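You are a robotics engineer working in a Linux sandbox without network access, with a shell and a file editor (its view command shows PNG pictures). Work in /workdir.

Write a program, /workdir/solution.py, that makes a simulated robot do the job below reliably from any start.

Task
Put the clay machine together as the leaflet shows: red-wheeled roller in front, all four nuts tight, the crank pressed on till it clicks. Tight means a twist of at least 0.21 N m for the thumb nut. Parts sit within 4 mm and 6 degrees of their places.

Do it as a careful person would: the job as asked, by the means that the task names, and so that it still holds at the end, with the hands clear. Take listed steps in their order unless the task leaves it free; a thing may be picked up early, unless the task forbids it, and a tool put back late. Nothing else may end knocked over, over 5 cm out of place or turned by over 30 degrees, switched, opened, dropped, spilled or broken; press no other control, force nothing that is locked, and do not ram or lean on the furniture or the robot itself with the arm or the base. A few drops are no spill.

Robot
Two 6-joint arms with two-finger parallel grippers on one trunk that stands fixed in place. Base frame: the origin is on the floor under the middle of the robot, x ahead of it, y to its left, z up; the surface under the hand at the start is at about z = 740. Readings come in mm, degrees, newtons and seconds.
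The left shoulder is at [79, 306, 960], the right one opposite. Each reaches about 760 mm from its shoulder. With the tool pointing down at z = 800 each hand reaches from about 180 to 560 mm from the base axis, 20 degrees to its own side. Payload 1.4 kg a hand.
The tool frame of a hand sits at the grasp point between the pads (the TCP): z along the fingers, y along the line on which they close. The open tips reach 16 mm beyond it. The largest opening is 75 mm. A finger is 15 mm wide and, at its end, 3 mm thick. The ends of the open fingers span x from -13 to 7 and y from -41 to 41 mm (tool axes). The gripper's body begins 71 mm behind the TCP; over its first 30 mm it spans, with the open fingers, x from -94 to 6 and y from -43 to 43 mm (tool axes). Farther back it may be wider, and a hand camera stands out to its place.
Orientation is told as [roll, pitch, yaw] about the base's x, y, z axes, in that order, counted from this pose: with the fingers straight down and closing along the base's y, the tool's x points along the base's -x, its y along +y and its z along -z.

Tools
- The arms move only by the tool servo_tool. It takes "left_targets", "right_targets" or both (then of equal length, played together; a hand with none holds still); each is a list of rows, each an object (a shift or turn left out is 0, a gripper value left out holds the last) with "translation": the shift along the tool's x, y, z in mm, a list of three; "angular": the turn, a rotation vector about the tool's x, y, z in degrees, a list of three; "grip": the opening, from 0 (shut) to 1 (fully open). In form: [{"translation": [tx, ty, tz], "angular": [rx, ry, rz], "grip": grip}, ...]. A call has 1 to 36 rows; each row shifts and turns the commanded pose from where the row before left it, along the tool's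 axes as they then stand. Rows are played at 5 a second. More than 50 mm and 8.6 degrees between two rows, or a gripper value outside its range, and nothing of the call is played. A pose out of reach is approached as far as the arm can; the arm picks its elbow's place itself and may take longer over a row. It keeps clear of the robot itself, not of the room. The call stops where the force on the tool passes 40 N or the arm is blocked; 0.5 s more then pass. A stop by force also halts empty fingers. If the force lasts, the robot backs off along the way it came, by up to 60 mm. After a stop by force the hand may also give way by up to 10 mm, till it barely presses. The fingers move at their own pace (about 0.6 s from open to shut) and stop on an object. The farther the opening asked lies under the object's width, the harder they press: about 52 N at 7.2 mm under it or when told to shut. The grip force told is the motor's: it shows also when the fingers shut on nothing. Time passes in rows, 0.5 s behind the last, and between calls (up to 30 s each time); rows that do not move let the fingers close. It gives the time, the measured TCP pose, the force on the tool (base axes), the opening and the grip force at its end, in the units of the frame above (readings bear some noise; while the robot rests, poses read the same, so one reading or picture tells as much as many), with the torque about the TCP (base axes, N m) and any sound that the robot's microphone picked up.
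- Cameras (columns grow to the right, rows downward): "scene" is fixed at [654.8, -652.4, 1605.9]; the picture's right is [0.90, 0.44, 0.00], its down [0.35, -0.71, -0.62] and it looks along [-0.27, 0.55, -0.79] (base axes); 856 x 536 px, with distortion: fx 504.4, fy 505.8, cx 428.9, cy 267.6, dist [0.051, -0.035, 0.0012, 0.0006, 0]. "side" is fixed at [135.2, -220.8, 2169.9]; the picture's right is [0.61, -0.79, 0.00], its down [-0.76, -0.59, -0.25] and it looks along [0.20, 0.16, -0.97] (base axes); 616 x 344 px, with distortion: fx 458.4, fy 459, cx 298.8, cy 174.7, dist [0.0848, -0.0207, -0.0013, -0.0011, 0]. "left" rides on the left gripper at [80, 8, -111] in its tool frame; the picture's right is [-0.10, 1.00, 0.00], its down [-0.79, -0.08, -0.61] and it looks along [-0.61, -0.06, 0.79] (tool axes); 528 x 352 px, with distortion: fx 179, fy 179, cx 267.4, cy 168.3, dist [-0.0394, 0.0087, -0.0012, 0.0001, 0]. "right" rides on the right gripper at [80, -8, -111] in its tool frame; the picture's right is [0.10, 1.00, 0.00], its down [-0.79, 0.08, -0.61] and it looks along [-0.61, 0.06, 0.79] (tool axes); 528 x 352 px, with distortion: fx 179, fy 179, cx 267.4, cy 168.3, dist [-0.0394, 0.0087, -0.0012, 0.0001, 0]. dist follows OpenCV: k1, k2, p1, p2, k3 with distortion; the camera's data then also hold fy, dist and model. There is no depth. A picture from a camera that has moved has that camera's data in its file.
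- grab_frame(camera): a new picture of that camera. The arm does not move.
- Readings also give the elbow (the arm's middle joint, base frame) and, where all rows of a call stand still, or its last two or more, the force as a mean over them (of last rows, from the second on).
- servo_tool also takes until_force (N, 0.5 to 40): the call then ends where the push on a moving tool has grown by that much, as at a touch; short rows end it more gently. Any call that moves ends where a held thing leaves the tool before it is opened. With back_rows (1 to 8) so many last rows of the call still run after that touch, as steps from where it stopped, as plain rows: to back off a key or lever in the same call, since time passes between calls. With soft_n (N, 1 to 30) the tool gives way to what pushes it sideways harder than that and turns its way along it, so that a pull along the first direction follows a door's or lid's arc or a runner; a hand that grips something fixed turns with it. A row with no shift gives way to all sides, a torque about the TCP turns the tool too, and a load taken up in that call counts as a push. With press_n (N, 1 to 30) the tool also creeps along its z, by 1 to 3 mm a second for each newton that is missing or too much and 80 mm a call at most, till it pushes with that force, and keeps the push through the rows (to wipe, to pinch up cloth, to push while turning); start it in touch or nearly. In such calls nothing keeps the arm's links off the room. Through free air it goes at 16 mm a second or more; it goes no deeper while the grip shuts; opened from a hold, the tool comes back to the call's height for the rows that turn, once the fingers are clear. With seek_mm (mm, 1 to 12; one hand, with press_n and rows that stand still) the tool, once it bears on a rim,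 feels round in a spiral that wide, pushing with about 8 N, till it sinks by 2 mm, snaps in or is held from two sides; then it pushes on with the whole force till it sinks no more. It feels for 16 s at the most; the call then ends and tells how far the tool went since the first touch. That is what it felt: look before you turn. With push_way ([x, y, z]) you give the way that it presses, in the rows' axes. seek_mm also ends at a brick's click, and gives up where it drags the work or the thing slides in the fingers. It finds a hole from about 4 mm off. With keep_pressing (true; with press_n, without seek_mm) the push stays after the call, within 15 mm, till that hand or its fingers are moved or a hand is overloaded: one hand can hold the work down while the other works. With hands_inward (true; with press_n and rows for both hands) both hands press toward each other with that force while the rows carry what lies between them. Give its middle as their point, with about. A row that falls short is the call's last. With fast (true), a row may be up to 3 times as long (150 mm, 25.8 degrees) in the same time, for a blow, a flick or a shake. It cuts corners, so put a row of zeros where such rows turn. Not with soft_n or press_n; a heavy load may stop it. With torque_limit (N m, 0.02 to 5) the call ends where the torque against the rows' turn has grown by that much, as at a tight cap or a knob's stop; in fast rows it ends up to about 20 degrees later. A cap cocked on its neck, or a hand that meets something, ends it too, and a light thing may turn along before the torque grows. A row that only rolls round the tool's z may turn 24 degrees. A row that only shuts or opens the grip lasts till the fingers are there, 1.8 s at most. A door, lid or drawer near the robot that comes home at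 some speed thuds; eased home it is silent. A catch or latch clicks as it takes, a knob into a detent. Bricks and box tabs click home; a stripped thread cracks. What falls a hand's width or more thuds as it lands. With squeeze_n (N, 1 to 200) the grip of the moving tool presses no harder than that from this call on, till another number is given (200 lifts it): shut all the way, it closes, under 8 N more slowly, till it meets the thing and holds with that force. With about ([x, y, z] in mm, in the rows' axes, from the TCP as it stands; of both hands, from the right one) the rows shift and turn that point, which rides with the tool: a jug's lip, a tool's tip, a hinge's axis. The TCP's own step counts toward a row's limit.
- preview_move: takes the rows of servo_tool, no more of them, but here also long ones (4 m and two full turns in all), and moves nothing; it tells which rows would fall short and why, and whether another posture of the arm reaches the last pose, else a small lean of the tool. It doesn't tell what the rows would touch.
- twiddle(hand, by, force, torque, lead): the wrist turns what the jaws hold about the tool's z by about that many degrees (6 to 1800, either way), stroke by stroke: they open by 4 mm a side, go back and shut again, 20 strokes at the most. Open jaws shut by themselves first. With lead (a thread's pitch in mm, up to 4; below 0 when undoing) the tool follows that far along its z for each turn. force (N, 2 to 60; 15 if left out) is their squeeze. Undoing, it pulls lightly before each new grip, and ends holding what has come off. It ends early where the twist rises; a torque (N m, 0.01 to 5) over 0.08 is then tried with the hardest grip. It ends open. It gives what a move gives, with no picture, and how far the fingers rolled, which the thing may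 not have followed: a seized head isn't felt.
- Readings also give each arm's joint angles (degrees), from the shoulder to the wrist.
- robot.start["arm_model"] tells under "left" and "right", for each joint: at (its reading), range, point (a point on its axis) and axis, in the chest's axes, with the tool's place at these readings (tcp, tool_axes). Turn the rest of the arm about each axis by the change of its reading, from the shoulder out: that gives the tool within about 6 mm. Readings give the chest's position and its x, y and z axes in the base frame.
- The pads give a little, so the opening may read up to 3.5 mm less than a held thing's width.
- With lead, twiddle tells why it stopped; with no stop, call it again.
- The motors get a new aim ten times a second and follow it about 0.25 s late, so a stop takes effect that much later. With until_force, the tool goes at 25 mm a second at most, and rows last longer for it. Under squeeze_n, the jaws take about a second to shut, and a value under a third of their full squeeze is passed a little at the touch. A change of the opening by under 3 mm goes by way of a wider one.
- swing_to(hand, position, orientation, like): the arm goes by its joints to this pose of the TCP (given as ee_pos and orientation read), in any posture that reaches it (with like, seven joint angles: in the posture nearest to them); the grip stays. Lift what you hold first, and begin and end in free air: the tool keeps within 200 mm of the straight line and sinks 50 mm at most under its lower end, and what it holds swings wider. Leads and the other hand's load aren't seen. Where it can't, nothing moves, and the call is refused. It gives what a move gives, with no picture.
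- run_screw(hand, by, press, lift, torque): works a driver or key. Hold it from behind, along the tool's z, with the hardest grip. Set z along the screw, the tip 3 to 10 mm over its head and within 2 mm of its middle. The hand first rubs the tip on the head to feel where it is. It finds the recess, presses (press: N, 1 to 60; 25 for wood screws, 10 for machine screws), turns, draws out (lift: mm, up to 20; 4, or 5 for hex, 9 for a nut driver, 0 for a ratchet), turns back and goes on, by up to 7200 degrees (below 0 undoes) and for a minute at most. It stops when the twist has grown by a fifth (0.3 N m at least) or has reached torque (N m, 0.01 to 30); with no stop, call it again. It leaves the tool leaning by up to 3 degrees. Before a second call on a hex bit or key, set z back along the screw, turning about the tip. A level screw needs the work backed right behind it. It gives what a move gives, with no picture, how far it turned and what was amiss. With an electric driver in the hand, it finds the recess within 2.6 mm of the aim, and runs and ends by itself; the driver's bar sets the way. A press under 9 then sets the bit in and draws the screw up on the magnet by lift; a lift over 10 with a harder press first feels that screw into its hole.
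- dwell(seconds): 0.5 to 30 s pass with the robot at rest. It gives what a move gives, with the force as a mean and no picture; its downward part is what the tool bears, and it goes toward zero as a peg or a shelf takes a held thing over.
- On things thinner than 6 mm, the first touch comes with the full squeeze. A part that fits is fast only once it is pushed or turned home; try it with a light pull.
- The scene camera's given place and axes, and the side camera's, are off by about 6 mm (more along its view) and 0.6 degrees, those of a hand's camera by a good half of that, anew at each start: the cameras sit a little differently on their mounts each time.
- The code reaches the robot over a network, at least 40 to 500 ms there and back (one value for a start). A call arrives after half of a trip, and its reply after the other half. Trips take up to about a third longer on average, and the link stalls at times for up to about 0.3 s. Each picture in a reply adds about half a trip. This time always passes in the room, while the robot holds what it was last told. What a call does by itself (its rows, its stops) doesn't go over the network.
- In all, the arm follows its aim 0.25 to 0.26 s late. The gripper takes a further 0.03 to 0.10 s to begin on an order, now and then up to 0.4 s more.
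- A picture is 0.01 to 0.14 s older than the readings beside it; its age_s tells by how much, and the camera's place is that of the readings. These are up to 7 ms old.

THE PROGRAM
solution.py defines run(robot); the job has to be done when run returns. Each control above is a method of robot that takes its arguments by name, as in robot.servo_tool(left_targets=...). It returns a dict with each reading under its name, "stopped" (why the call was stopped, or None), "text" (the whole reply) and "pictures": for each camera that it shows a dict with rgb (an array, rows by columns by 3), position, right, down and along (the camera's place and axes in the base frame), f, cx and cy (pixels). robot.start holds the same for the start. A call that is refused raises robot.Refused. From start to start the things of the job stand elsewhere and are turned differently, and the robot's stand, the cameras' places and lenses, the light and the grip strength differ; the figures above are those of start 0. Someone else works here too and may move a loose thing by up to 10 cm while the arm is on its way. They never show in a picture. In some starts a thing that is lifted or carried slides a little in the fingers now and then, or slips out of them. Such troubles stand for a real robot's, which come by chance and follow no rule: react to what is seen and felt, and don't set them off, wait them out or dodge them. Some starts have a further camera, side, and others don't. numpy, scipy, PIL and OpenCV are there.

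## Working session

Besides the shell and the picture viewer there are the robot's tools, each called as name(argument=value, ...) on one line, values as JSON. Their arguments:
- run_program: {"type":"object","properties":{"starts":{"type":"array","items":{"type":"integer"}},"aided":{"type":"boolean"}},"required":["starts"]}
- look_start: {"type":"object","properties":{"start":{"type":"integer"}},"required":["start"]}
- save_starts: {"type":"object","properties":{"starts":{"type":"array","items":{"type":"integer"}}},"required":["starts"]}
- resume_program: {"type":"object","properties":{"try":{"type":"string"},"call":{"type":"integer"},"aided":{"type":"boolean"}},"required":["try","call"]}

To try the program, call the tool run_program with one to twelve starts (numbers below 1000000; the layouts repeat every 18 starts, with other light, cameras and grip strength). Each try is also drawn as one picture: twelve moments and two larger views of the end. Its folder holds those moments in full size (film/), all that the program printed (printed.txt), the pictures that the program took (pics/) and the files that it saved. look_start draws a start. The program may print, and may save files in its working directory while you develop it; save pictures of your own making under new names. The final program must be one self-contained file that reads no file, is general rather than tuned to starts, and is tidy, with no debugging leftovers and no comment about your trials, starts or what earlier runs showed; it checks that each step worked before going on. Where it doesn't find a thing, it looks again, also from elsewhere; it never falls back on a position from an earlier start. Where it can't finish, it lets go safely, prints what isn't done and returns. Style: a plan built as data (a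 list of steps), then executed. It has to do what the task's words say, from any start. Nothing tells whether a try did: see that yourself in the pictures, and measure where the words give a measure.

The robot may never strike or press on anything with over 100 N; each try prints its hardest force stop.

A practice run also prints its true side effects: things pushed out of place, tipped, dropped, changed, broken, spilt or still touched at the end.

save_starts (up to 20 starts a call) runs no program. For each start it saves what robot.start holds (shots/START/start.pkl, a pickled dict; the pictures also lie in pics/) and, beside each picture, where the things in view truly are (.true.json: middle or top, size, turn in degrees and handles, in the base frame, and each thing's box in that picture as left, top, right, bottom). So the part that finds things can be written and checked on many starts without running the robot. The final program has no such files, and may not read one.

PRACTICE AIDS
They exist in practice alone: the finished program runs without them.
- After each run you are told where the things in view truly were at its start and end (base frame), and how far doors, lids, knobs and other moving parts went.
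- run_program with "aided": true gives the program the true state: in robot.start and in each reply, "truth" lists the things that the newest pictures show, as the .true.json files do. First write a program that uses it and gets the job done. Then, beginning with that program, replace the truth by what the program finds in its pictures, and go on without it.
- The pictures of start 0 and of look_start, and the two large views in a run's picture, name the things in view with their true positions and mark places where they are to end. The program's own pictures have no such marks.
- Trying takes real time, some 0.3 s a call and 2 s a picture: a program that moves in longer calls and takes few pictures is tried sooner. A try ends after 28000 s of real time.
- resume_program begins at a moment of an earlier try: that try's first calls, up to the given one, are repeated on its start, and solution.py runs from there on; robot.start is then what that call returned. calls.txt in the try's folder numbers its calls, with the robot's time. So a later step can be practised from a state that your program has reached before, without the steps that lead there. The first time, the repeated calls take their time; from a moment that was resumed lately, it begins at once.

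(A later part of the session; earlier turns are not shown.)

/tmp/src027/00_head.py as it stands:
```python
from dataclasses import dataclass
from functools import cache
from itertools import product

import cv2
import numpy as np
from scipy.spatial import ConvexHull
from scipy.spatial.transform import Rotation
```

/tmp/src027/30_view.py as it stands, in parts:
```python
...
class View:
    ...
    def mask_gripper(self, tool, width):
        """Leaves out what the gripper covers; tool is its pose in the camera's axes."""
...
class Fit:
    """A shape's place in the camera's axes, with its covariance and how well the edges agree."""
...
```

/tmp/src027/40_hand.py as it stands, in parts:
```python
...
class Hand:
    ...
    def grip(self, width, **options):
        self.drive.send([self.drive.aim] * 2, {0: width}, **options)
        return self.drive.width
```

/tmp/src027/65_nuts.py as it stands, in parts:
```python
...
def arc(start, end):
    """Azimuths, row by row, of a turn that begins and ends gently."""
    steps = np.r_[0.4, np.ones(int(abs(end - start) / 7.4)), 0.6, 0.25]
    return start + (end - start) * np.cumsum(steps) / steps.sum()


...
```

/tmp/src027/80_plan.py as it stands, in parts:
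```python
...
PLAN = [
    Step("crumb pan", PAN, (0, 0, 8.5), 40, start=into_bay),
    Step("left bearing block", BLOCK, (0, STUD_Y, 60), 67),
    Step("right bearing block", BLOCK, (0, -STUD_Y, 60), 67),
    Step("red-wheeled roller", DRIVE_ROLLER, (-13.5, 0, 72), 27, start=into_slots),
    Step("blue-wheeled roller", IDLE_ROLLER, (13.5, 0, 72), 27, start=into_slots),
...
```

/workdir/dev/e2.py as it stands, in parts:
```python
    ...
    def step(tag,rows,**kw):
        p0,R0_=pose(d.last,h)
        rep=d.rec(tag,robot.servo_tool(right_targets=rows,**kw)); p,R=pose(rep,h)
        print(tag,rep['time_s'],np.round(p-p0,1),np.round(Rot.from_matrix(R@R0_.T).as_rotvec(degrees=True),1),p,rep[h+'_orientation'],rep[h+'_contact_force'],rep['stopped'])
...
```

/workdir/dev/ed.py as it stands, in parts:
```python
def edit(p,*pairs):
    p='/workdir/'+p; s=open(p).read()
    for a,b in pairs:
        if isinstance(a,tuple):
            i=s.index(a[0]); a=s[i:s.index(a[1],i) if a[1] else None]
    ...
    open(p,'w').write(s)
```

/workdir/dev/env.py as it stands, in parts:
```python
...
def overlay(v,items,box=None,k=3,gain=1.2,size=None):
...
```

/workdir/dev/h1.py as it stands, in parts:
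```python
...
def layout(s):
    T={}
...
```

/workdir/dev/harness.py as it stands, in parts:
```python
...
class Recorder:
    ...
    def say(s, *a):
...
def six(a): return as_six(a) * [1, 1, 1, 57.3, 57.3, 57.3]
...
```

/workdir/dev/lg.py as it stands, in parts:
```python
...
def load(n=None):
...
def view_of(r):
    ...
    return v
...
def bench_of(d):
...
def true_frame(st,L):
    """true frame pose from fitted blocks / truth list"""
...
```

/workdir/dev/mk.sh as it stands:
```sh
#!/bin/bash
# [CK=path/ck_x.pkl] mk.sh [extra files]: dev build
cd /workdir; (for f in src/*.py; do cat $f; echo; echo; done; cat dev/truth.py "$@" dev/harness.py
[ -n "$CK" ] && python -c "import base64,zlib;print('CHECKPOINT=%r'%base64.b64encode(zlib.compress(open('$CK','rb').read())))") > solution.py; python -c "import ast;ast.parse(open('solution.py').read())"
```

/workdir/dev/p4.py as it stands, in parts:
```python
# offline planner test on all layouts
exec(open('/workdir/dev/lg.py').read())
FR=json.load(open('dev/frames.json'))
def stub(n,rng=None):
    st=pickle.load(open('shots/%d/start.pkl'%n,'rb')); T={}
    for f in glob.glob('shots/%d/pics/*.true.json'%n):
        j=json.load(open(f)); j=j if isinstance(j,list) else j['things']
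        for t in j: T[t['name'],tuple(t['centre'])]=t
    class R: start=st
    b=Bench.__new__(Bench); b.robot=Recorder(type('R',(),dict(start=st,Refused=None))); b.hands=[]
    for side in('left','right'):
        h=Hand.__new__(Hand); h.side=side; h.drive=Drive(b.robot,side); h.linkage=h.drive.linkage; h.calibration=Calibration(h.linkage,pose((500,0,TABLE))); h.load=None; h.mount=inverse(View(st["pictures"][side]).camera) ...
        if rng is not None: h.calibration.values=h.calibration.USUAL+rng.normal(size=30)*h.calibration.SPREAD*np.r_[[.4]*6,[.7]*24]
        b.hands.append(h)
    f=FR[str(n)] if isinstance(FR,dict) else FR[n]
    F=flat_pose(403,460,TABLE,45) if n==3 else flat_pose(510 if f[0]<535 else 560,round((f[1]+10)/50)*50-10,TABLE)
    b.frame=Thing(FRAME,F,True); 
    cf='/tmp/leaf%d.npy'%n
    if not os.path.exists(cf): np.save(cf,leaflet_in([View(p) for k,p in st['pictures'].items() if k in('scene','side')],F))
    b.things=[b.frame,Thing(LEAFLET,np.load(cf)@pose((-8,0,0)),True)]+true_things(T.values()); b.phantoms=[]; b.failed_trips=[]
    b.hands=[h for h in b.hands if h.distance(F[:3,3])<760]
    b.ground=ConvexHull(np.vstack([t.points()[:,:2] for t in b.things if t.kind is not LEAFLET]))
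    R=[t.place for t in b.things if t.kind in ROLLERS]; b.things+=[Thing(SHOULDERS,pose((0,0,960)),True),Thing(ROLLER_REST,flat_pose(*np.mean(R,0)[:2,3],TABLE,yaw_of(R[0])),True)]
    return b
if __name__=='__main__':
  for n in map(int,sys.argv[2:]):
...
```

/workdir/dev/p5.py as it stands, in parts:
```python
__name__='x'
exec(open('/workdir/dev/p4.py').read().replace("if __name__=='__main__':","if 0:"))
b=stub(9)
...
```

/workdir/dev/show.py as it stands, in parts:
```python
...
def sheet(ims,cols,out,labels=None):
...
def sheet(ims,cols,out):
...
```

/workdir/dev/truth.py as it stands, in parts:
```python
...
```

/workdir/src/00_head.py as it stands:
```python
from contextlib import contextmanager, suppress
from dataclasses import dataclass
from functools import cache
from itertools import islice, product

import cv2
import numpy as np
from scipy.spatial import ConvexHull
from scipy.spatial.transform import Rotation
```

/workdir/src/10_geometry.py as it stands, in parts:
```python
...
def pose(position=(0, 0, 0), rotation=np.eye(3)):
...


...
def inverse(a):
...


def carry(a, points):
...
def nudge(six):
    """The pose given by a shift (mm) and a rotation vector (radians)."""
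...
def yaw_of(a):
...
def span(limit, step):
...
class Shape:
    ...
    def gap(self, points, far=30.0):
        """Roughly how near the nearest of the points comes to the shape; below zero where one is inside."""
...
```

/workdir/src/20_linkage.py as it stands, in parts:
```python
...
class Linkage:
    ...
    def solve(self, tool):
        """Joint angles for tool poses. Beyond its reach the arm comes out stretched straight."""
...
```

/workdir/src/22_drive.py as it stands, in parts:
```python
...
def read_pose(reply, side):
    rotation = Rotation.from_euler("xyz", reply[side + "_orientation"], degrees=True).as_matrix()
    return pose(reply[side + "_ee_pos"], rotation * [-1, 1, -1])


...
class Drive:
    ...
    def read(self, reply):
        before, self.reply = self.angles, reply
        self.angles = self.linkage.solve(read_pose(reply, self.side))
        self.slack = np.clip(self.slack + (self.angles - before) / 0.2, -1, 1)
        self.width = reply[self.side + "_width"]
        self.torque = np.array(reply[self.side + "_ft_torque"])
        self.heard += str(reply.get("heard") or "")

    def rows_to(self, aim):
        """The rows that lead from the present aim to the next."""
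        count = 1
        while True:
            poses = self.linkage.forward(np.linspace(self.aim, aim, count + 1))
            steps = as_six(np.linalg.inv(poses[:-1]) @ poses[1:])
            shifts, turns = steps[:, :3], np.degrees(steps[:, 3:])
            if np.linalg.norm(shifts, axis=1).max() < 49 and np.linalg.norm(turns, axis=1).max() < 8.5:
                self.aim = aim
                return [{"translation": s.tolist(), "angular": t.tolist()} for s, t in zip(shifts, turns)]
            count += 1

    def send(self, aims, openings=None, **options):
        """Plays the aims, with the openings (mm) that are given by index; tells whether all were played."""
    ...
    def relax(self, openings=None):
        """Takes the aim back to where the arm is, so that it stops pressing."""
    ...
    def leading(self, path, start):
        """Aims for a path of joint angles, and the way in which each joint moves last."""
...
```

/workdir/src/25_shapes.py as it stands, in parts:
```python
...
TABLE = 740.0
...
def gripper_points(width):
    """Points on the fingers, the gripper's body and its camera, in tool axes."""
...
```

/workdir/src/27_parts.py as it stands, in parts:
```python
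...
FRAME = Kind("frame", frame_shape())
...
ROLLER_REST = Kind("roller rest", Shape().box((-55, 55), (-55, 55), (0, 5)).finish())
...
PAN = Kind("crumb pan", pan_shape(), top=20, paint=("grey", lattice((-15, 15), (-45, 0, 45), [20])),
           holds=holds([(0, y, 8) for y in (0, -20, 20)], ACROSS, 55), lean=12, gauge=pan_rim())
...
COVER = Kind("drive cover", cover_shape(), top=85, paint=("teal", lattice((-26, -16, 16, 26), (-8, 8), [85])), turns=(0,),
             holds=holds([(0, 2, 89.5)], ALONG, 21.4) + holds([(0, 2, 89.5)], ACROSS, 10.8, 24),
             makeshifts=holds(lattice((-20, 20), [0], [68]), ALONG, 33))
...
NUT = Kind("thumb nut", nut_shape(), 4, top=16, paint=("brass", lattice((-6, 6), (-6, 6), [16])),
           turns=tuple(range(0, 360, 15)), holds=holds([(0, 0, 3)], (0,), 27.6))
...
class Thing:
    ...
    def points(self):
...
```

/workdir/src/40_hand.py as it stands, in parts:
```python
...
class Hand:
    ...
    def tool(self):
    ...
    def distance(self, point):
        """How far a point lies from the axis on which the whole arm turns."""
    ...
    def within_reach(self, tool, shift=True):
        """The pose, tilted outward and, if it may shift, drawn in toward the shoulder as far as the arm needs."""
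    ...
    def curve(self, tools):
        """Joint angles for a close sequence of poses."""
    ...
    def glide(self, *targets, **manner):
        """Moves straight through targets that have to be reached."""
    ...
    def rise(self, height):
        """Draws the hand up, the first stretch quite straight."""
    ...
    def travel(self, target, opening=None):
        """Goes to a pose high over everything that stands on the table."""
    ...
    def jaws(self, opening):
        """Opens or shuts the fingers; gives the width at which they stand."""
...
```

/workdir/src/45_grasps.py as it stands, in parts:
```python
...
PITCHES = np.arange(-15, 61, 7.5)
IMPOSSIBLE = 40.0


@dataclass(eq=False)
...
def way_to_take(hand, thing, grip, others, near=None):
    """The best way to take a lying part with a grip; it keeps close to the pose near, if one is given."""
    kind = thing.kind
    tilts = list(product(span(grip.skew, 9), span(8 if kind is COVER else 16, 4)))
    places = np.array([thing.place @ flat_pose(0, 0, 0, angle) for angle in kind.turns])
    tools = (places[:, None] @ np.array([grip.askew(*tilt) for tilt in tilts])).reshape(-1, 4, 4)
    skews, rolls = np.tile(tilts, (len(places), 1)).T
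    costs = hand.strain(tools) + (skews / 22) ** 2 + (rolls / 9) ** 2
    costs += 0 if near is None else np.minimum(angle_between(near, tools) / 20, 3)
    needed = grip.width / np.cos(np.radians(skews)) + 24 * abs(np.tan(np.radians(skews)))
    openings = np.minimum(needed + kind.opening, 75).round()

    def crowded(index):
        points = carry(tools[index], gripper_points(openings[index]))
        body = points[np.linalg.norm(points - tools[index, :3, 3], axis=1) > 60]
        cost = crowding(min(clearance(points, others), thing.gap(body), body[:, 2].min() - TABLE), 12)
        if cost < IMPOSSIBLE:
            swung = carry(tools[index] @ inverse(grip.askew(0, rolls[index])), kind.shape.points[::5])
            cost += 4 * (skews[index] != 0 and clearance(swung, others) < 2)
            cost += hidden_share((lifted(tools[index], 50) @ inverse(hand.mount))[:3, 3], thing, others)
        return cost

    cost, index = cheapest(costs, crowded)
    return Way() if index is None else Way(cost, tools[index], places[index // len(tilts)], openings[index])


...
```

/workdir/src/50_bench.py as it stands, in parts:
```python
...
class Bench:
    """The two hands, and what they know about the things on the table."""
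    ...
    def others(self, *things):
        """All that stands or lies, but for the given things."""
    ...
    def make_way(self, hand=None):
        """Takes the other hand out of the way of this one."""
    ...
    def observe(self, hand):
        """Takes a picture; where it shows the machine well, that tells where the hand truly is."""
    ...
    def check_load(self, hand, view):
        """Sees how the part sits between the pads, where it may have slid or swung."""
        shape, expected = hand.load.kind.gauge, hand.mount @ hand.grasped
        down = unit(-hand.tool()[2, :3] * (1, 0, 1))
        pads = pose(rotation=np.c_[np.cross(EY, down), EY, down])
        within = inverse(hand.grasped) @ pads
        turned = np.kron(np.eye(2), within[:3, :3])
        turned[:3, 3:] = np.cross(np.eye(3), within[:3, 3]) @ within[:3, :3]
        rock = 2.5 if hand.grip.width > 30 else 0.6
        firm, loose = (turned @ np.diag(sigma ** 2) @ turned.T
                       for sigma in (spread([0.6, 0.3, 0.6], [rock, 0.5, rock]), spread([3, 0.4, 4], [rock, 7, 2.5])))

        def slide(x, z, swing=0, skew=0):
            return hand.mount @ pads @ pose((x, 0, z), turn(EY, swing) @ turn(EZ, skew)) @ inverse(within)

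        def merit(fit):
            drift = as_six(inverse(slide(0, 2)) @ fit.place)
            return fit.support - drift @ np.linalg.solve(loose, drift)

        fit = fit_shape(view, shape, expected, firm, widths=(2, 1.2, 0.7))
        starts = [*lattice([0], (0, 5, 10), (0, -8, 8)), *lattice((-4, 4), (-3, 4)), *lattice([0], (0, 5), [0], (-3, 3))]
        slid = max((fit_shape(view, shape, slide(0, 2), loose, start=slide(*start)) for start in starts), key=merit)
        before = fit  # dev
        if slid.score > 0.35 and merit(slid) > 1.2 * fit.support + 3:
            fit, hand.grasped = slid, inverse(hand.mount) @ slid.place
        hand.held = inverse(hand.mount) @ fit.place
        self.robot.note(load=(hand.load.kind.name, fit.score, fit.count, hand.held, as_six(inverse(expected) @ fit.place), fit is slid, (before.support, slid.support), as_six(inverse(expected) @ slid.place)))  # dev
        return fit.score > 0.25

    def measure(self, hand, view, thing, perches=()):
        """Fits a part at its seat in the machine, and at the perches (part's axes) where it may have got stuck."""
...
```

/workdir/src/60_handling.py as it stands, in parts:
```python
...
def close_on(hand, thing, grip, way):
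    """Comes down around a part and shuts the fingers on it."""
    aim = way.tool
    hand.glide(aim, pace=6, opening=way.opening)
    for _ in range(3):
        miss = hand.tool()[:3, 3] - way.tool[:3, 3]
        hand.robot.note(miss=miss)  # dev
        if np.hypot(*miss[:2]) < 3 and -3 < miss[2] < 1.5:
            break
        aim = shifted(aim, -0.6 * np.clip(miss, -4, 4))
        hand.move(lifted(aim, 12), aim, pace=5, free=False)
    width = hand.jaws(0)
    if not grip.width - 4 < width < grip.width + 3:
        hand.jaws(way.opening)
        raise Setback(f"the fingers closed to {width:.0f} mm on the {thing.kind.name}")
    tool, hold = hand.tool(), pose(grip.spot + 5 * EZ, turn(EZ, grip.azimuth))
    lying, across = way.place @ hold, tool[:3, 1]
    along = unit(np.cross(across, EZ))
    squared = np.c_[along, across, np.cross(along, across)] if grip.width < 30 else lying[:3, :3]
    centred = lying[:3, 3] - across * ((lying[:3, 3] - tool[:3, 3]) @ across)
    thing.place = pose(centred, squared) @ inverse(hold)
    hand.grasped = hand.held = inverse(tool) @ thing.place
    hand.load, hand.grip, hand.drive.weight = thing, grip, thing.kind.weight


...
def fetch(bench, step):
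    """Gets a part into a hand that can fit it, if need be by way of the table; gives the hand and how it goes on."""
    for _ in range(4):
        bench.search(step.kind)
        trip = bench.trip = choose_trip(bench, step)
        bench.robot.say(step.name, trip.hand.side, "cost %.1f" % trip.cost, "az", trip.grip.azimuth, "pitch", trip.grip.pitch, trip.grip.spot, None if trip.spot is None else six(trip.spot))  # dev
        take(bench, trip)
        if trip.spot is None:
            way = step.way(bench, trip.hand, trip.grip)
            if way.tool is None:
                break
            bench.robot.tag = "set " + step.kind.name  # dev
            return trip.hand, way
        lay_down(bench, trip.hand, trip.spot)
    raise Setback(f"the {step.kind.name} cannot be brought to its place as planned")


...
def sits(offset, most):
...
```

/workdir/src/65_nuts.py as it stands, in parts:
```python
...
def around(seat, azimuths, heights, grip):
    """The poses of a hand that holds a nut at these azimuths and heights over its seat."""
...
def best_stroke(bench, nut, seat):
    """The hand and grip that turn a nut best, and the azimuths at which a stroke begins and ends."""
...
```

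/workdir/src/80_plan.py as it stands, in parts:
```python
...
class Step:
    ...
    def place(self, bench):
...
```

```bash
cd /workdir && cat > dev/mock.py <<'E'
# dry run of the whole plan on an ideal robot without pictures: python dev/mock.py layout...
exec(open('/workdir/dev/p4.py').read().split("if __name__")[0])
class Fake:
    class Refused(Exception): pass
    def __init__(s,st): s.start=st; s.state=dict(st); s.T={k:read_pose(st,k) for k in('left','right')}; s.rows=0; s.calls=0; s.b=None; s.worst=(99,)
    def reply(s,side,**kw):
        T=s.T[side]; s.calls+=1; s.state.update({side+'_ee_pos':T[:3,3].tolist(),side+'_orientation':Rotation.from_matrix(T[:3,:3]*[-1,1,-1]).as_euler('xyz',degrees=True).tolist(),'stopped':None,'heard':None,side+'_ft_torque':[0,0,.1]}); s.state.update(kw); return dict(s.state)
    def servo_tool(s,left_targets=None,right_targets=None,torque_limit=None):
        side='left' if left_targets else 'right'; rows=left_targets or right_targets; assert len(rows)<=36; b=s.b; h=next(h for h in b.hands if h.side==side)
        if torque_limit and b.trip.thing.place[2,3]<TABLE+111.6: return s.reply(side,stopped='torque',**{side+'_ft_torque':[0,0,-.4]})
        for r in rows:
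            s.T[side]=s.T[side]@nudge(np.r_[r['translation'],np.radians(r['angular'])]); s.rows+=1
            if 'grip' in r: s.state[side+'_width']=r['grip']*75 or b.trip.grip.width
            if CHECK:
                T=h.calibration.tool(h.linkage.solve(s.T[side]),h.drive.slack); P=carry(T,gripper_points(round(s.state[side+'_width'])))
                for o in b.others(b.trip.thing if b.trip else None):
                    g=o.gap(P[P[:,2]>T[2,3]+25])
                    if h.load is not None and not b.robot.tag.startswith('set'): g=min(g,o.gap(carry(T@h.held,h.load.kind.shape.points[::4])))
                    if g<0 and o.kind is not ROLLER_REST: HITS[b.robot.tag,o.kind.name]=min(round(g),HITS.get((b.robot.tag,o.kind.name),0))
        return s.reply(side,heard='snap' if b.robot.tag=='set crank' and len(rows)==5 else None)
    def swing_to(s,hand,position,orientation,like): s.T[hand]=read_pose({hand+'_ee_pos':position,hand+'_orientation':orientation},hand); return s.reply(hand)
class V0: camera=np.eye(4)
Bench.observe=lambda s,h:V0; Bench.locate=lambda *a:True; Bench.check_load=lambda *a:True
Bench.measure=lambda s,h,v,t,p=():Fit(t.place,score=.7,count=100); Bench.overview=lambda s:{}
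CHECK=True
os.chdir('/workdir')
for n in map(int,sys.argv[1:]):
    b=stub(n); f=Fake(pickle.load(open('shots/%d/start.pkl'%n,'rb'))); b.robot.robot=f; b.robot.Refused=f.Refused; f.b=b; HITS={}; b.trip=None; t0=time.time()
    b.robot.say=lambda *a:None; b.robot.checkpoint=lambda *a:None
    for h in b.hands: h.robot=b.robot; h.parked=np.array([-45,-12,107,69,90,0.]); h.drive.lag*=0; h.drive.leading=(lambda d:lambda path,start:([a for a in path],np.zeros(6)))(h.drive); h.drive.resting=lambda a:a
    _B=Bench; Bench=lambda robot:b; PLAN[0].action=lambda *a:None
    _run(b.robot); Bench=_B
    print(n,'calls',f.calls,'rows',f.rows,'t%.0f'%(time.time()-t0),HITS,flush=True)
E
cat /tmp/p4a.txt | tail -3; python -m pyflakes --version; timeout 500 python dev/mock.py 3
```

```text
4 t94 crank on r3.7
5 t70 right block l3.4; drive cover l4.4; rear tie r5.2
6 t85 right block l4.9 r0.0; right keeper r3.8; crank on r3.4
The clay machine is put together.
3 calls 445 rows 5575 t103 {}
python3.13: No module named pyflakes
```

```bash
cd /workdir && (timeout 575 python dev/mock.py 5 9 0 > /tmp/m1.txt 2>&1 &) ; cat > /tmp/c.py <<'E'
# offline test of check_load, pan inspect, nut inspect on 027 logs
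exec(open('/workdir/dev/lg.py').read())
for d in sorted(glob.glob('runs/027_*')):
    if not os.path.exists(d+'/log.pkl'): continue
    st,L=pickle.load(open(d+'/log.pkl','rb')); T=true_frame(st,L)
    if T is None: continue
    b=bench_of(d); F=b.frame.place; h=b.hands[0]; w=75; allthings=b.things; prev=None
    for x in b.hands: x.load=None
    for r in L:
        if r['call']!='grab_frame':
            w=r[('left' if 'left_targets' in r['args'] or r['args'].get('hand')=='left' else 'right')+'_width']; continue
        if 'seen' in r and r['part'][0]=='crumb pan':
            v=view_of(r); v.mask_gripper(r['mount'],w); t=Thing(PAN,F@pose((0,0,8))); b.things=[b.frame,t]
            out=[]
            for flip in (0,):
                f=b.measure(h,v,t,ON_A_RAIL); o=inverse(t.place)@v.camera@f.place
                print(d[9:],r['n'],'pan %.2f'%f.score,six(o),sits(o,3.2),[(carry(inverse(T),x['centre']).round(1),x['tilt']) for x in r['truth'] if 'pan' in x['name']])
        if r['tag']=='tighten' and 'frame' in r:
            v=view_of(r); v.mask_gripper(r['mount'],w); res=[]
            for stud in STUDS.values():
                t=Thing(NUT,F@pose((*stud,119))); b.things=[x for x in allthings if x.fitted and x.kind is not NUT]+[t]
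                f=b.measure(h,v,t); o=inverse(t.place)@v.camera@f.place; res.append('%.2f/%d %s'%(f.score,f.count,o[:3,3].round(1)))
            print('     ',d[9:],r['n'],'nut',res)
E
timeout 560 python /tmp/c.py
```

```text
start1 44 pan 0.80 [ 0.23 -0.19  1.24 -0.63  0.57  0.16] True [(array([ 0. ,  3.5, 18. ]), 0)]
      start1 267 nut ['0.60/81 [-0.   0.   0.9]', '0.13/86 [0.1 0.1 0.4]', '0.00/0 [-0.  0.  0.]', '0.00/0 [0. 0. 0.]']
      start1 416 nut ['0.26/84 [-0.1  0.4  1.8]', '0.64/79 [-0.1 -0.3  0.3]', '0.00/0 [-0.  0.  0.]', '0.00/0 [0. 0. 0.]']
      start1 513 nut ['0.00/0 [-0. -0. -0.]', '0.62/63 [ 0.3 -0.1 -6.8]', '0.20/80 [-0.2 -0.2 -3. ]', '0.15/86 [ 0.9  0.1 -2.7]']
      start1 564 nut ['0.00/0 [-0. -0. -0.]', '0.66/64 [ 0.4 -0.  -7. ]', '0.63/82 [0.2 0.8 0.6]', '0.21/83 [ 1.5 -0.  -2.6]']
start10 46 pan 0.76 [-0.32  1.98  2.    1.32  0.51  0.02] True [(array([-0.5,  3. , 18. ]), 0)]
start12 59 pan 0.81 [ 5.63 -0.84  3.29 -0.41 -5.25 -0.92] False [(array([ 5.,  2., 21.]), 5)]
      start12 341 nut ['0.63/81 [-0.4  0.5  0.2]', '0.15/83 [ 0.  -0.7 -0.2]', '0.36/38 [ 0.4  0.6 -2.2]', '0.00/0 [-0.  0.  0.]']
      start12 463 nut ['0.35/47 [0.  0.8 2.6]', '0.76/75 [-0.5  0.2  1. ]', '0.33/83 [ 0.3  1.2 -0.7]', '0.00/0 [-0.  0.  0.]']
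start14 69 pan 0.77 [ 0.09 -1.12  1.32 -0.95  0.54  0.12] True [(array([ 2. ,  2.5, 18. ]), 0)]
start16 48 pan 0.73 [ 0.02  0.32  2.06 -0.33 -0.02  0.33] True [(array([ 0.5, -0.5, 18. ]), 0)]
      start16 242 nut ['0.68/79 [ 0.5 -0.3  0.6]', '0.15/64 [-0.4  0.   0.1]', '0.09/49 [0.1 0.  0.4]', '0.00/0 [-0.  0.  0.]']
      start16 349 nut ['0.34/58 [ 0.4 -0.1  2.7]', '0.73/71 [ 0.3 -0.8  1.2]', '0.07/54 [ 0.1  0.5 -1.2]', '0.00/0 [-0.  0.  0.]']
      start16 428 nut ['0.61/56 [-0.8 -0.1 -6.7]', '0.00/0 [ 0. -0. -0.]', '0.64/80 [-0.1  0.9  0.4]', '0.20/80 [ 1.3  0.6 -2.3]']
      start16 518 nut ['0.34/71 [0.4 0.2 3.6]', '0.00/0 [ 0. -0. -0.]', '0.31/66 [ 0.2 -0.2  1.3]', '0.65/69 [ 0.1 -0.5 -0. ]']
start17 42 pan 0.69 [ 6.24 -0.91  2.19  1.44 -5.56 -0.59] False [(array([ 6. ,  1.5, 21. ]), 6)]
      start17 292 nut ['0.60/80 [0.4 0.4 0.5]', '0.24/82 [-0.6  1.  -0.1]', '0.09/86 [-0.6 -0.6 -2. ]', '0.00/0 [-0.  0.  0.]']
      start17 440 nut ['0.34/65 [-0.1  0.6 -3.4]', '0.53/82 [-0.1  0.   0.8]', '0.27/86 [-0.1 -0.2 -0.7]', '0.16/36 [ 0.8  1.4 -0.1]']
      start17 557 nut ['0.60/18 [-0.6 -0.1 -8.3]', '0.66/54 [-1.3 -0.4 -8.2]', '0.64/81 [-1.  1. -1.]', '0.16/85 [ 0.  -0.  -0.1]']
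      start17 690 nut ['0.30/63 [-0.4  0.2  1.8]', '0.00/0 [ 0. -0. -0.]', '0.73/70 [-0.6 -0.3 -5.7]', '0.69/68 [0.1 0.3 0.6]']
start2 45 pan 0.87 [ 6.5   0.08  4.11  0.02 -5.02 -2.19] False [(array([ 5. ,  0.5, 21. ]), 5)]
      start2 251 nut ['0.74/79 [-0.3  0.1  0.2]', '0.23/70 [-0.2  0.4  0.9]', '0.12/83 [ 0.   0.1 -0.4]', '0.00/0 [-0.  0.  0.]']
start3 35 pan 0.77 [0.47 1.97 1.47 1.1  0.44 0.01] True [(array([ 0.7,  2.8, 18. ]), 0)]
start5 89 pan 0.78 [-0.31 -0.63  0.56 -0.7   0.03 -0.08] True [(array([ 0. ,  1.5, 18. ]), 0)]
start9 45 pan 0.84 [ 6.27  0.19  3.91  0.31 -4.82 -2.66] False [(array([ 5. ,  0.5, 21. ]), 5)]
```

```bash
cd /workdir && cat > /tmp/c.py <<'E'
exec(open('/workdir/dev/lg.py').read())
ims=[]
for name,n in (('027_start1',44),('027_start14',69),('027_start16',48),('027_start10',46)):
    d,st,L=load(name); T=true_frame(st,L); b=bench_of(d); F=b.frame.place; r=L[n-1]; v=view_of(r); v.mask_gripper(r['mount'],62)
    t=[x for x in r['truth'] if 'pan' in x['name']][0]; c=carry(inverse(T),t['centre']); print(t,[x['centre'] for x in L[-1].get('truth',[]) if 'block' in x['name']],T[:3,3],yaw_of(T),six(inverse(F)@v.camera)[:3])
    ims.append(overlay(v,[(PAN.gauge,inverse(v.camera)@F@pose((c[0],c[1],8))),(FRAME.shape,inverse(v.camera)@F)],k=3,size=(260,200)))
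sheet(ims,2,'v/a.png')
E
python /tmp/c.py; cat /tmp/m1.txt
```

```text
{'name': 'crumb pan', 'centre': [561.0, -107.0, 758.0], 'size': [125.0, 55.0, 20.0], 'yaw': -90.0, 'tilt': 0, 'foot_top_z': [748.0, 768.0]} [[561.0, -35.0, 814.0], [561.0, -186.0, 814.0]] [ 561.  -110.5  740. ] 0.0 [   4.45 -128.13  152.77]
{'name': 'crumb pan', 'centre': [511.0, -58.0, 758.0], 'size': [125.0, 55.0, 20.0], 'yaw': 90.0, 'tilt': 0, 'foot_top_z': [748.0, 768.0]} [[509.0, 15.0, 814.0], [509.0, -136.0, 814.0]] [509.  -60.5 740. ] 0.0 [   0.6  -121.45  166.23]
{'name': 'crumb pan', 'centre': [510.0, -11.0, 758.0], 'size': [125.0, 55.0, 20.0], 'yaw': -90.0, 'tilt': 0, 'foot_top_z': [748.0, 768.0]} [[510.0, -86.0, 814.0], [509.0, 65.0, 814.0]] [509.5 -10.5 740. ] 0.37943670141898167 [  7.67 124.35 155.36]
{'name': 'crumb pan', 'centre': [510.0, 43.0, 758.0], 'size': [125.0, 55.0, 20.0], 'yaw': 90.0, 'tilt': 0, 'foot_top_z': [748.0, 768.0]} [[510.0, -36.0, 814.0], [511.0, 116.0, 814.0]] [510.5  40.  740. ] -0.37694047959712407 [  3.43 125.96 176.09]
set the crumb pan in: the right arm cannot reach there
Traceback (most recent call last):
  File "/workdir/dev/mock.py", line 32, in <module>
    _run(b.robot); Bench=_B
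    ~~~~^^^^^^^^^
  File "/workdir/src/80_plan.py", line 99, in run
    carry_out(bench, step)
    ~~~~~~~~~^^^^^^^^^^^^^
  File "/workdir/src/80_plan.py", line 75, in carry_out
    free_hands(bench)
    ~~~~~~~~~~^^^^^^^
  File "/workdir/src/60_handling.py", line 95, in free_hands
    if thing is not None and hand.jaws(0) > hand.grip.width - 4:
                             ~~~~~~~~~^^^
  File "/workdir/src/40_hand.py", line 118, in jaws
    self.drive.send([self.drive.aim] * 2, {0: opening})
    ~~~~~~~~~~~~~~~^^^^^^^^^^^^^^^^^^^^^^^^^^^^^^^^^^^^
  File "/workdir/src/22_drive.py", line 61, in send
    self.read(self.robot.servo_tool(**{self.side + "_targets": rows}, **options))
              ~~~~~~~~~~~~~~~~~~~~~^^^^^^^^^^^^^^^^^^^^^^^^^^^^^^^^^^^^^^^^^^^^^
  File "<string>", line 16, in call
  File "/workdir/dev/mock.py", line 13, in servo_tool
    if 'grip' in r: s.state[side+'_width']=r['grip']*75 or b.trip.grip.width
                                                           ^^^^^^^^^^^
AttributeError: 'NoneType' object has no attribute 'grip'
```

View /workdir/v/a.png

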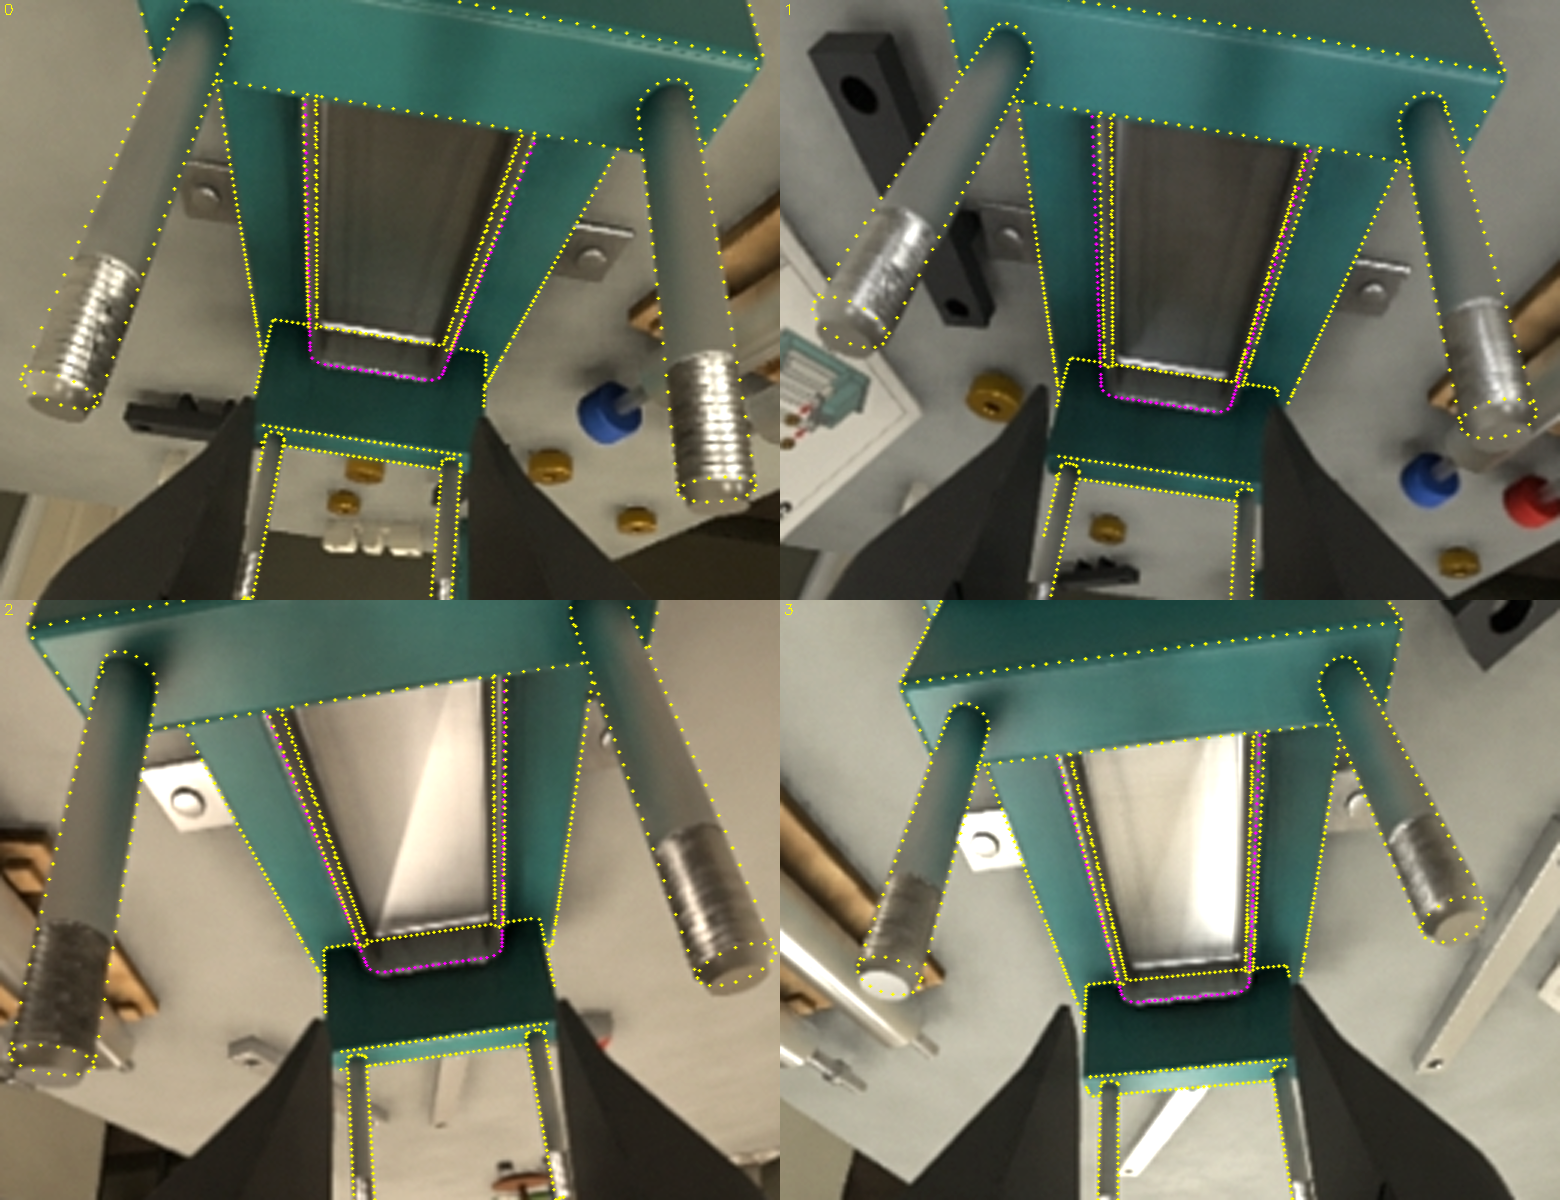

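```bash
cd /workdir && sed -i "s/r\['grip'\]\*75 or b.trip.grip.width/r['grip']*75 or (b.trip or h).grip.width/" dev/mock.py && sed -i "s/b.robot.say=lambda \*a:None;/b.robot.say=(lambda *a:(print(*a),a[0]=='SETBACK' and traceback.print_exc(-3))) if os.environ.get('V') else lambda *a:None;/" dev/mock.py && V=1 timeout 60 python dev/mock.py 5 2>&1 | head -40; cat /tmp/p4a.txt /tmp/p4b.txt | cut -c1-150 | tail -12
```

```text
Traceback (most recent call last):
  File "/workdir/src/60_handling.py", line 212, in between_rails
    clear = lifted(into_bay(bench, hand, step, shifted(snug, -3.5 * low)), -2.5)
                   ~~~~~~~~^^^^^^^^^^^^^^^^^^^^^^^^^^^^^^^^^^^^^^^^^^^^^^
  File "/workdir/src/60_handling.py", line 203, in into_bay
    hand.glide(mouth @ inverse(hand.held), pace=8)
    ~~~~~~~~~~^^^^^^^^^^^^^^^^^^^^^^^^^^^^^^^^^^^^
  File "/workdir/src/40_hand.py", line 96, in glide
    raise Setback(f"the {self.side} arm cannot reach there")
Setback: the right arm cannot reach there
Traceback (most recent call last):
  File "/workdir/src/60_handling.py", line 212, in between_rails
    clear = lifted(into_bay(bench, hand, step, shifted(snug, -3.5 * low)), -2.5)
                   ~~~~~~~~^^^^^^^^^^^^^^^^^^^^^^^^^^^^^^^^^^^^^^^^^^^^^^
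  File "/workdir/src/60_handling.py", line 203, in into_bay
    hand.glide(mouth @ inverse(hand.held), pace=8)
    ~~~~~~~~~~^^^^^^^^^^^^^^^^^^^^^^^^^^^^^^^^^^^^
  File "/workdir/src/40_hand.py", line 96, in glide
    raise Setback(f"the {self.side} arm cannot reach there")
Setback: the right arm cannot reach there
Traceback (most recent call last):
  File "/workdir/src/60_handling.py", line 212, in between_rails
    clear = lifted(into_bay(bench, hand, step, shifted(snug, -3.5 * low)), -2.5)
                   ~~~~~~~~^^^^^^^^^^^^^^^^^^^^^^^^^^^^^^^^^^^^^^^^^^^^^^
  File "/workdir/src/60_handling.py", line 203, in into_bay
    hand.glide(mouth @ inverse(hand.held), pace=8)
    ~~~~~~~~~~^^^^^^^^^^^^^^^^^^^^^^^^^^^^^^^^^^^^
  File "/workdir/src/40_hand.py", line 96, in glide
    raise Setback(f"the {self.side} arm cannot reach there")
Setback: the right arm cannot reach there
Traceback (most recent call last):
  File "/workdir/src/60_handling.py", line 212, in between_rails
    clear = lifted(into_bay(bench, hand, step, shifted(snug, -3.5 * low)), -2.5)
                   ~~~~~~~~^^^^^^^^^^^^^^^^^^^^^^^^^^^^^^^^^^^^^^^^^^^^^^
  File "/workdir/src/60_handling.py", line 203, in into_bay
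    hand.glide(mouth @ inverse(hand.held), pace=8)
    ~~~~~~~~~~^^^^^^^^^^^^^^^^^^^^^^^^^^^^^^^^^^^^
  File "/workdir/src/40_hand.py", line 96, in glide
    raise Setback(f"the {self.side} arm cannot reach there")
Setback: the right arm cannot reach there
3 t32 
4 t94 crank on r3.7
5 t70 right block l3.4; drive cover l4.4; rear tie r5.2
6 t85 right block l4.9 r0.0; right keeper r3.8; crank on r3.4
7 t55 right keeper l3.0
8 t92 right block r3.2; drive cover l4.5 r1.8; right keeper l4.6 r0.0; rear tie r3.4
9 t138 right block l3.5 r0.0; drive cover l4.6 r1.1; left keeper r4.2; right keeper r8.6 r0.0; rear tie r3.0
10 t82 right keeper l6.9 l0.6; front tie r5.3
11 t103 rear tie r3.6 l0.3
12 t86 right block l4.2 r0.4; drive cover l3.2 l0.3; right keeper l3.6; rear tie r5.3; rear right l3.7
13 t66 right block l5.2 r0.3
14 t90 right block l6.0; drive cover l3.2 l0.3; front right l3.7
```

```bash
cd /workdir && cat > /tmp/e6.py <<'E'
exec(open('/workdir/dev/ed.py').read())
edit('src/00_head.py',('import dataclass','import dataclass, replace'))
edit('src/45_grasps.py',
('span(8 if kind is COVER else 16, 4)))','span(4 if grip.width > WIDE else 8 if kind is COVER else 16, 4)))'),
('IMPOSSIBLE = 40.0\n','IMPOSSIBLE = 40.0\nWIDE = 30    # the closing jaws do not square up a part that is wider than this\n'))
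edit('src/50_bench.py',('hand.grip.width > 30','hand.grip.width > WIDE'))
edit('src/60_handling.py',('grip.width < 30','grip.width < WIDE'),
('''            way = step.way(bench, trip.hand, trip.grip)
''','''            trip.hand.grip = replace(trip.grip, tool=inverse(trip.hand.held))
            way = step.way(bench, trip.hand, trip.hand.grip)
'''))
edit('dev/mock.py',('b=stub(n);',"b=stub(n,np.random.default_rng(int(os.environ['S'])+n) if os.environ.get('S') else None);"))
E
python /tmp/e6.py; pkill -f p4.py; (timeout 400 python dev/mock.py 12 > /tmp/m2.txt 2>&1 &); V=1 timeout 400 python dev/mock.py 5 2>&1 | head -60; cat /tmp/m2.txt
```

```text
set the crumb pan in right cost 2.1 az -90 pitch 30.0 [0. 0. 8.] None
set the left bearing block on left cost 0.2 az 0 pitch 30.0 [0. 0. 4.] None
set the right bearing block on left cost 3.4 az 180 pitch 52.5 [0. 0. 4.] None
lay the red-wheeled roller in front right cost 1.5 az 90 pitch 37.5 [ 0.  0. -8.] None
lay the blue-wheeled roller behind it right cost 2.6 az 90 pitch 45.0 [ 0.  0. -7.] None
set the drive cover on left cost 4.4 az -90 pitch 60.0 [ 0.   2.  89.5] None
set the left roller keeper on left cost 0.2 az 0 pitch 30.0 [0. 0. 0.] None
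set the right roller keeper on left cost 2.6 az 0 pitch 52.5 [0. 0. 0.] None
set the rear tie bar on right cost 5.2 az -90 pitch 45.0 [0.  0.  1.5] None
set the front tie bar on right cost 0.7 az -90 pitch 30.0 [0.  0.  1.5] None
start the rear left nut left cost 0.7 az 0 pitch 37.5 [0. 0. 3.] None
   tight 0.00021175051699628966 0.5
start the front left nut left cost 0.0 az 0 pitch 22.5 [0. 0. 3.] None
   tight 0.00022942434463857353 0.5
start the rear right nut right cost 0.8 az 0 pitch 37.5 [0. 0. 3.] None
   tight 0.00018014333966220875 0.5
start the front right nut left cost 0.7 az 0 pitch 37.5 [0. 0. 3.] None
   tight 0.0002067028913188551 0.5
press the crank on right cost 2.4 az 0 pitch 22.5 [ 25. -23.  -6.] None
   press 1 [ 0.67  4.82  1.92  0.96 -0.27  0.37] 5.6 snap None
   over crumb pan 0.70 100 [0. 0. 0. 0. 0. 0.]
   over bearing block 0.70 100 [0. 0. 0. 0. 0. 0.]
   over roller keeper 0.70 100 [0. 0. 0. 0. 0. 0.]
   over tie bar 0.70 100 [0. 0. 0. 0. 0. 0.]
   over bearing block 0.70 100 [0. 0. 0. 0. 0. 0.]
   over roller keeper 0.70 100 [0. 0. 0. 0. 0. 0.]
   over tie bar 0.70 100 [0. 0. 0. 0. 0. 0.]
   over drive roller 0.70 100 [0. 0. 0. 0. 0. 0.]
   over idle roller 0.70 100 [0. 0. 0. 0. 0. 0.]
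   over drive cover 0.70 100 [0. 0. 0. 0. 0. 0.]
   over crank 0.70 100 [0. 0. 0. 0. 0. 0.]
   over thumb nut 0.70 100 [0. 0. 0. 0. 0. 0.]
   over thumb nut 0.70 100 [0. 0. 0. 0. 0. 0.]
   over thumb nut 0.70 100 [0. 0. 0. 0. 0. 0.]
   over thumb nut 0.70 100 [0. 0. 0. 0. 0. 0.]
The clay machine is put together.
5 calls 552 rows 6344 t90 {}
```

```bash
cd /workdir && cat /tmp/m2.txt; cat > dev/x9.py <<'E'
_plain = run
def run(robot):
    keep = []
    _B = Bench.__init__
    def init(s, r): _B(s, r); keep.append(s)
    Bench.__init__ = init
    _plain(robot)
    b = keep[0]
    if np.linalg.norm(b.frame.place[:2, 3] - (560, -60)) < 24 and all(t.fitted for t in b.things):
        step = PLAN[-3]; seat = step.place(b); nut = min((t for t in b.things if t.kind is NUT), key=lambda t: t.distance(seat))
        hand, grip, first, last = best_stroke(b, nut, seat); d = hand.drive; robot.tag = 'strip'
        hand.travel(hand.within_reach(around(seat, [first], 45, grip)[0]), opening=46); b.observe(hand)
        for limit in (0.25, 0.5, 0.8, 1.2, 2.0):
            hand.glide(around(seat, [first], 10, grip)[0], around(seat, [first], 0, grip)[0], pace=6); hand.jaws(0); d.heard = ''
            aims, _ = d.leading(hand.curve(around(seat, arc(first, last), -1, grip)), d.angles)
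            d.send([*aims, aims[-1]], torque_limit=limit)
            robot.say('strip', limit, first - yaw_of(inverse(seat) @ hand.tool() @ inverse(grip.tool)), d.torque, d.heard, d.reply['stopped'], [(t['centre'], t['yaw']) for t in d.reply.get('truth', []) if 'nut' in t['name']])
            d.relax({1: 46})
        hand.rise(70); b.make_way()
E
dev/mk.sh dev/x9.py; (S=100 nohup python dev/mock.py 0 1 2 3 4 5 6 7 8 > /tmp/m1.txt 2>&1 &); (S=100 nohup python dev/mock.py 9 10 11 12 13 14 15 16 17 > /tmp/m2.txt 2>&1 &)
```

```text
The clay machine is put together.
12 calls 572 rows 6611 t103 {}
```

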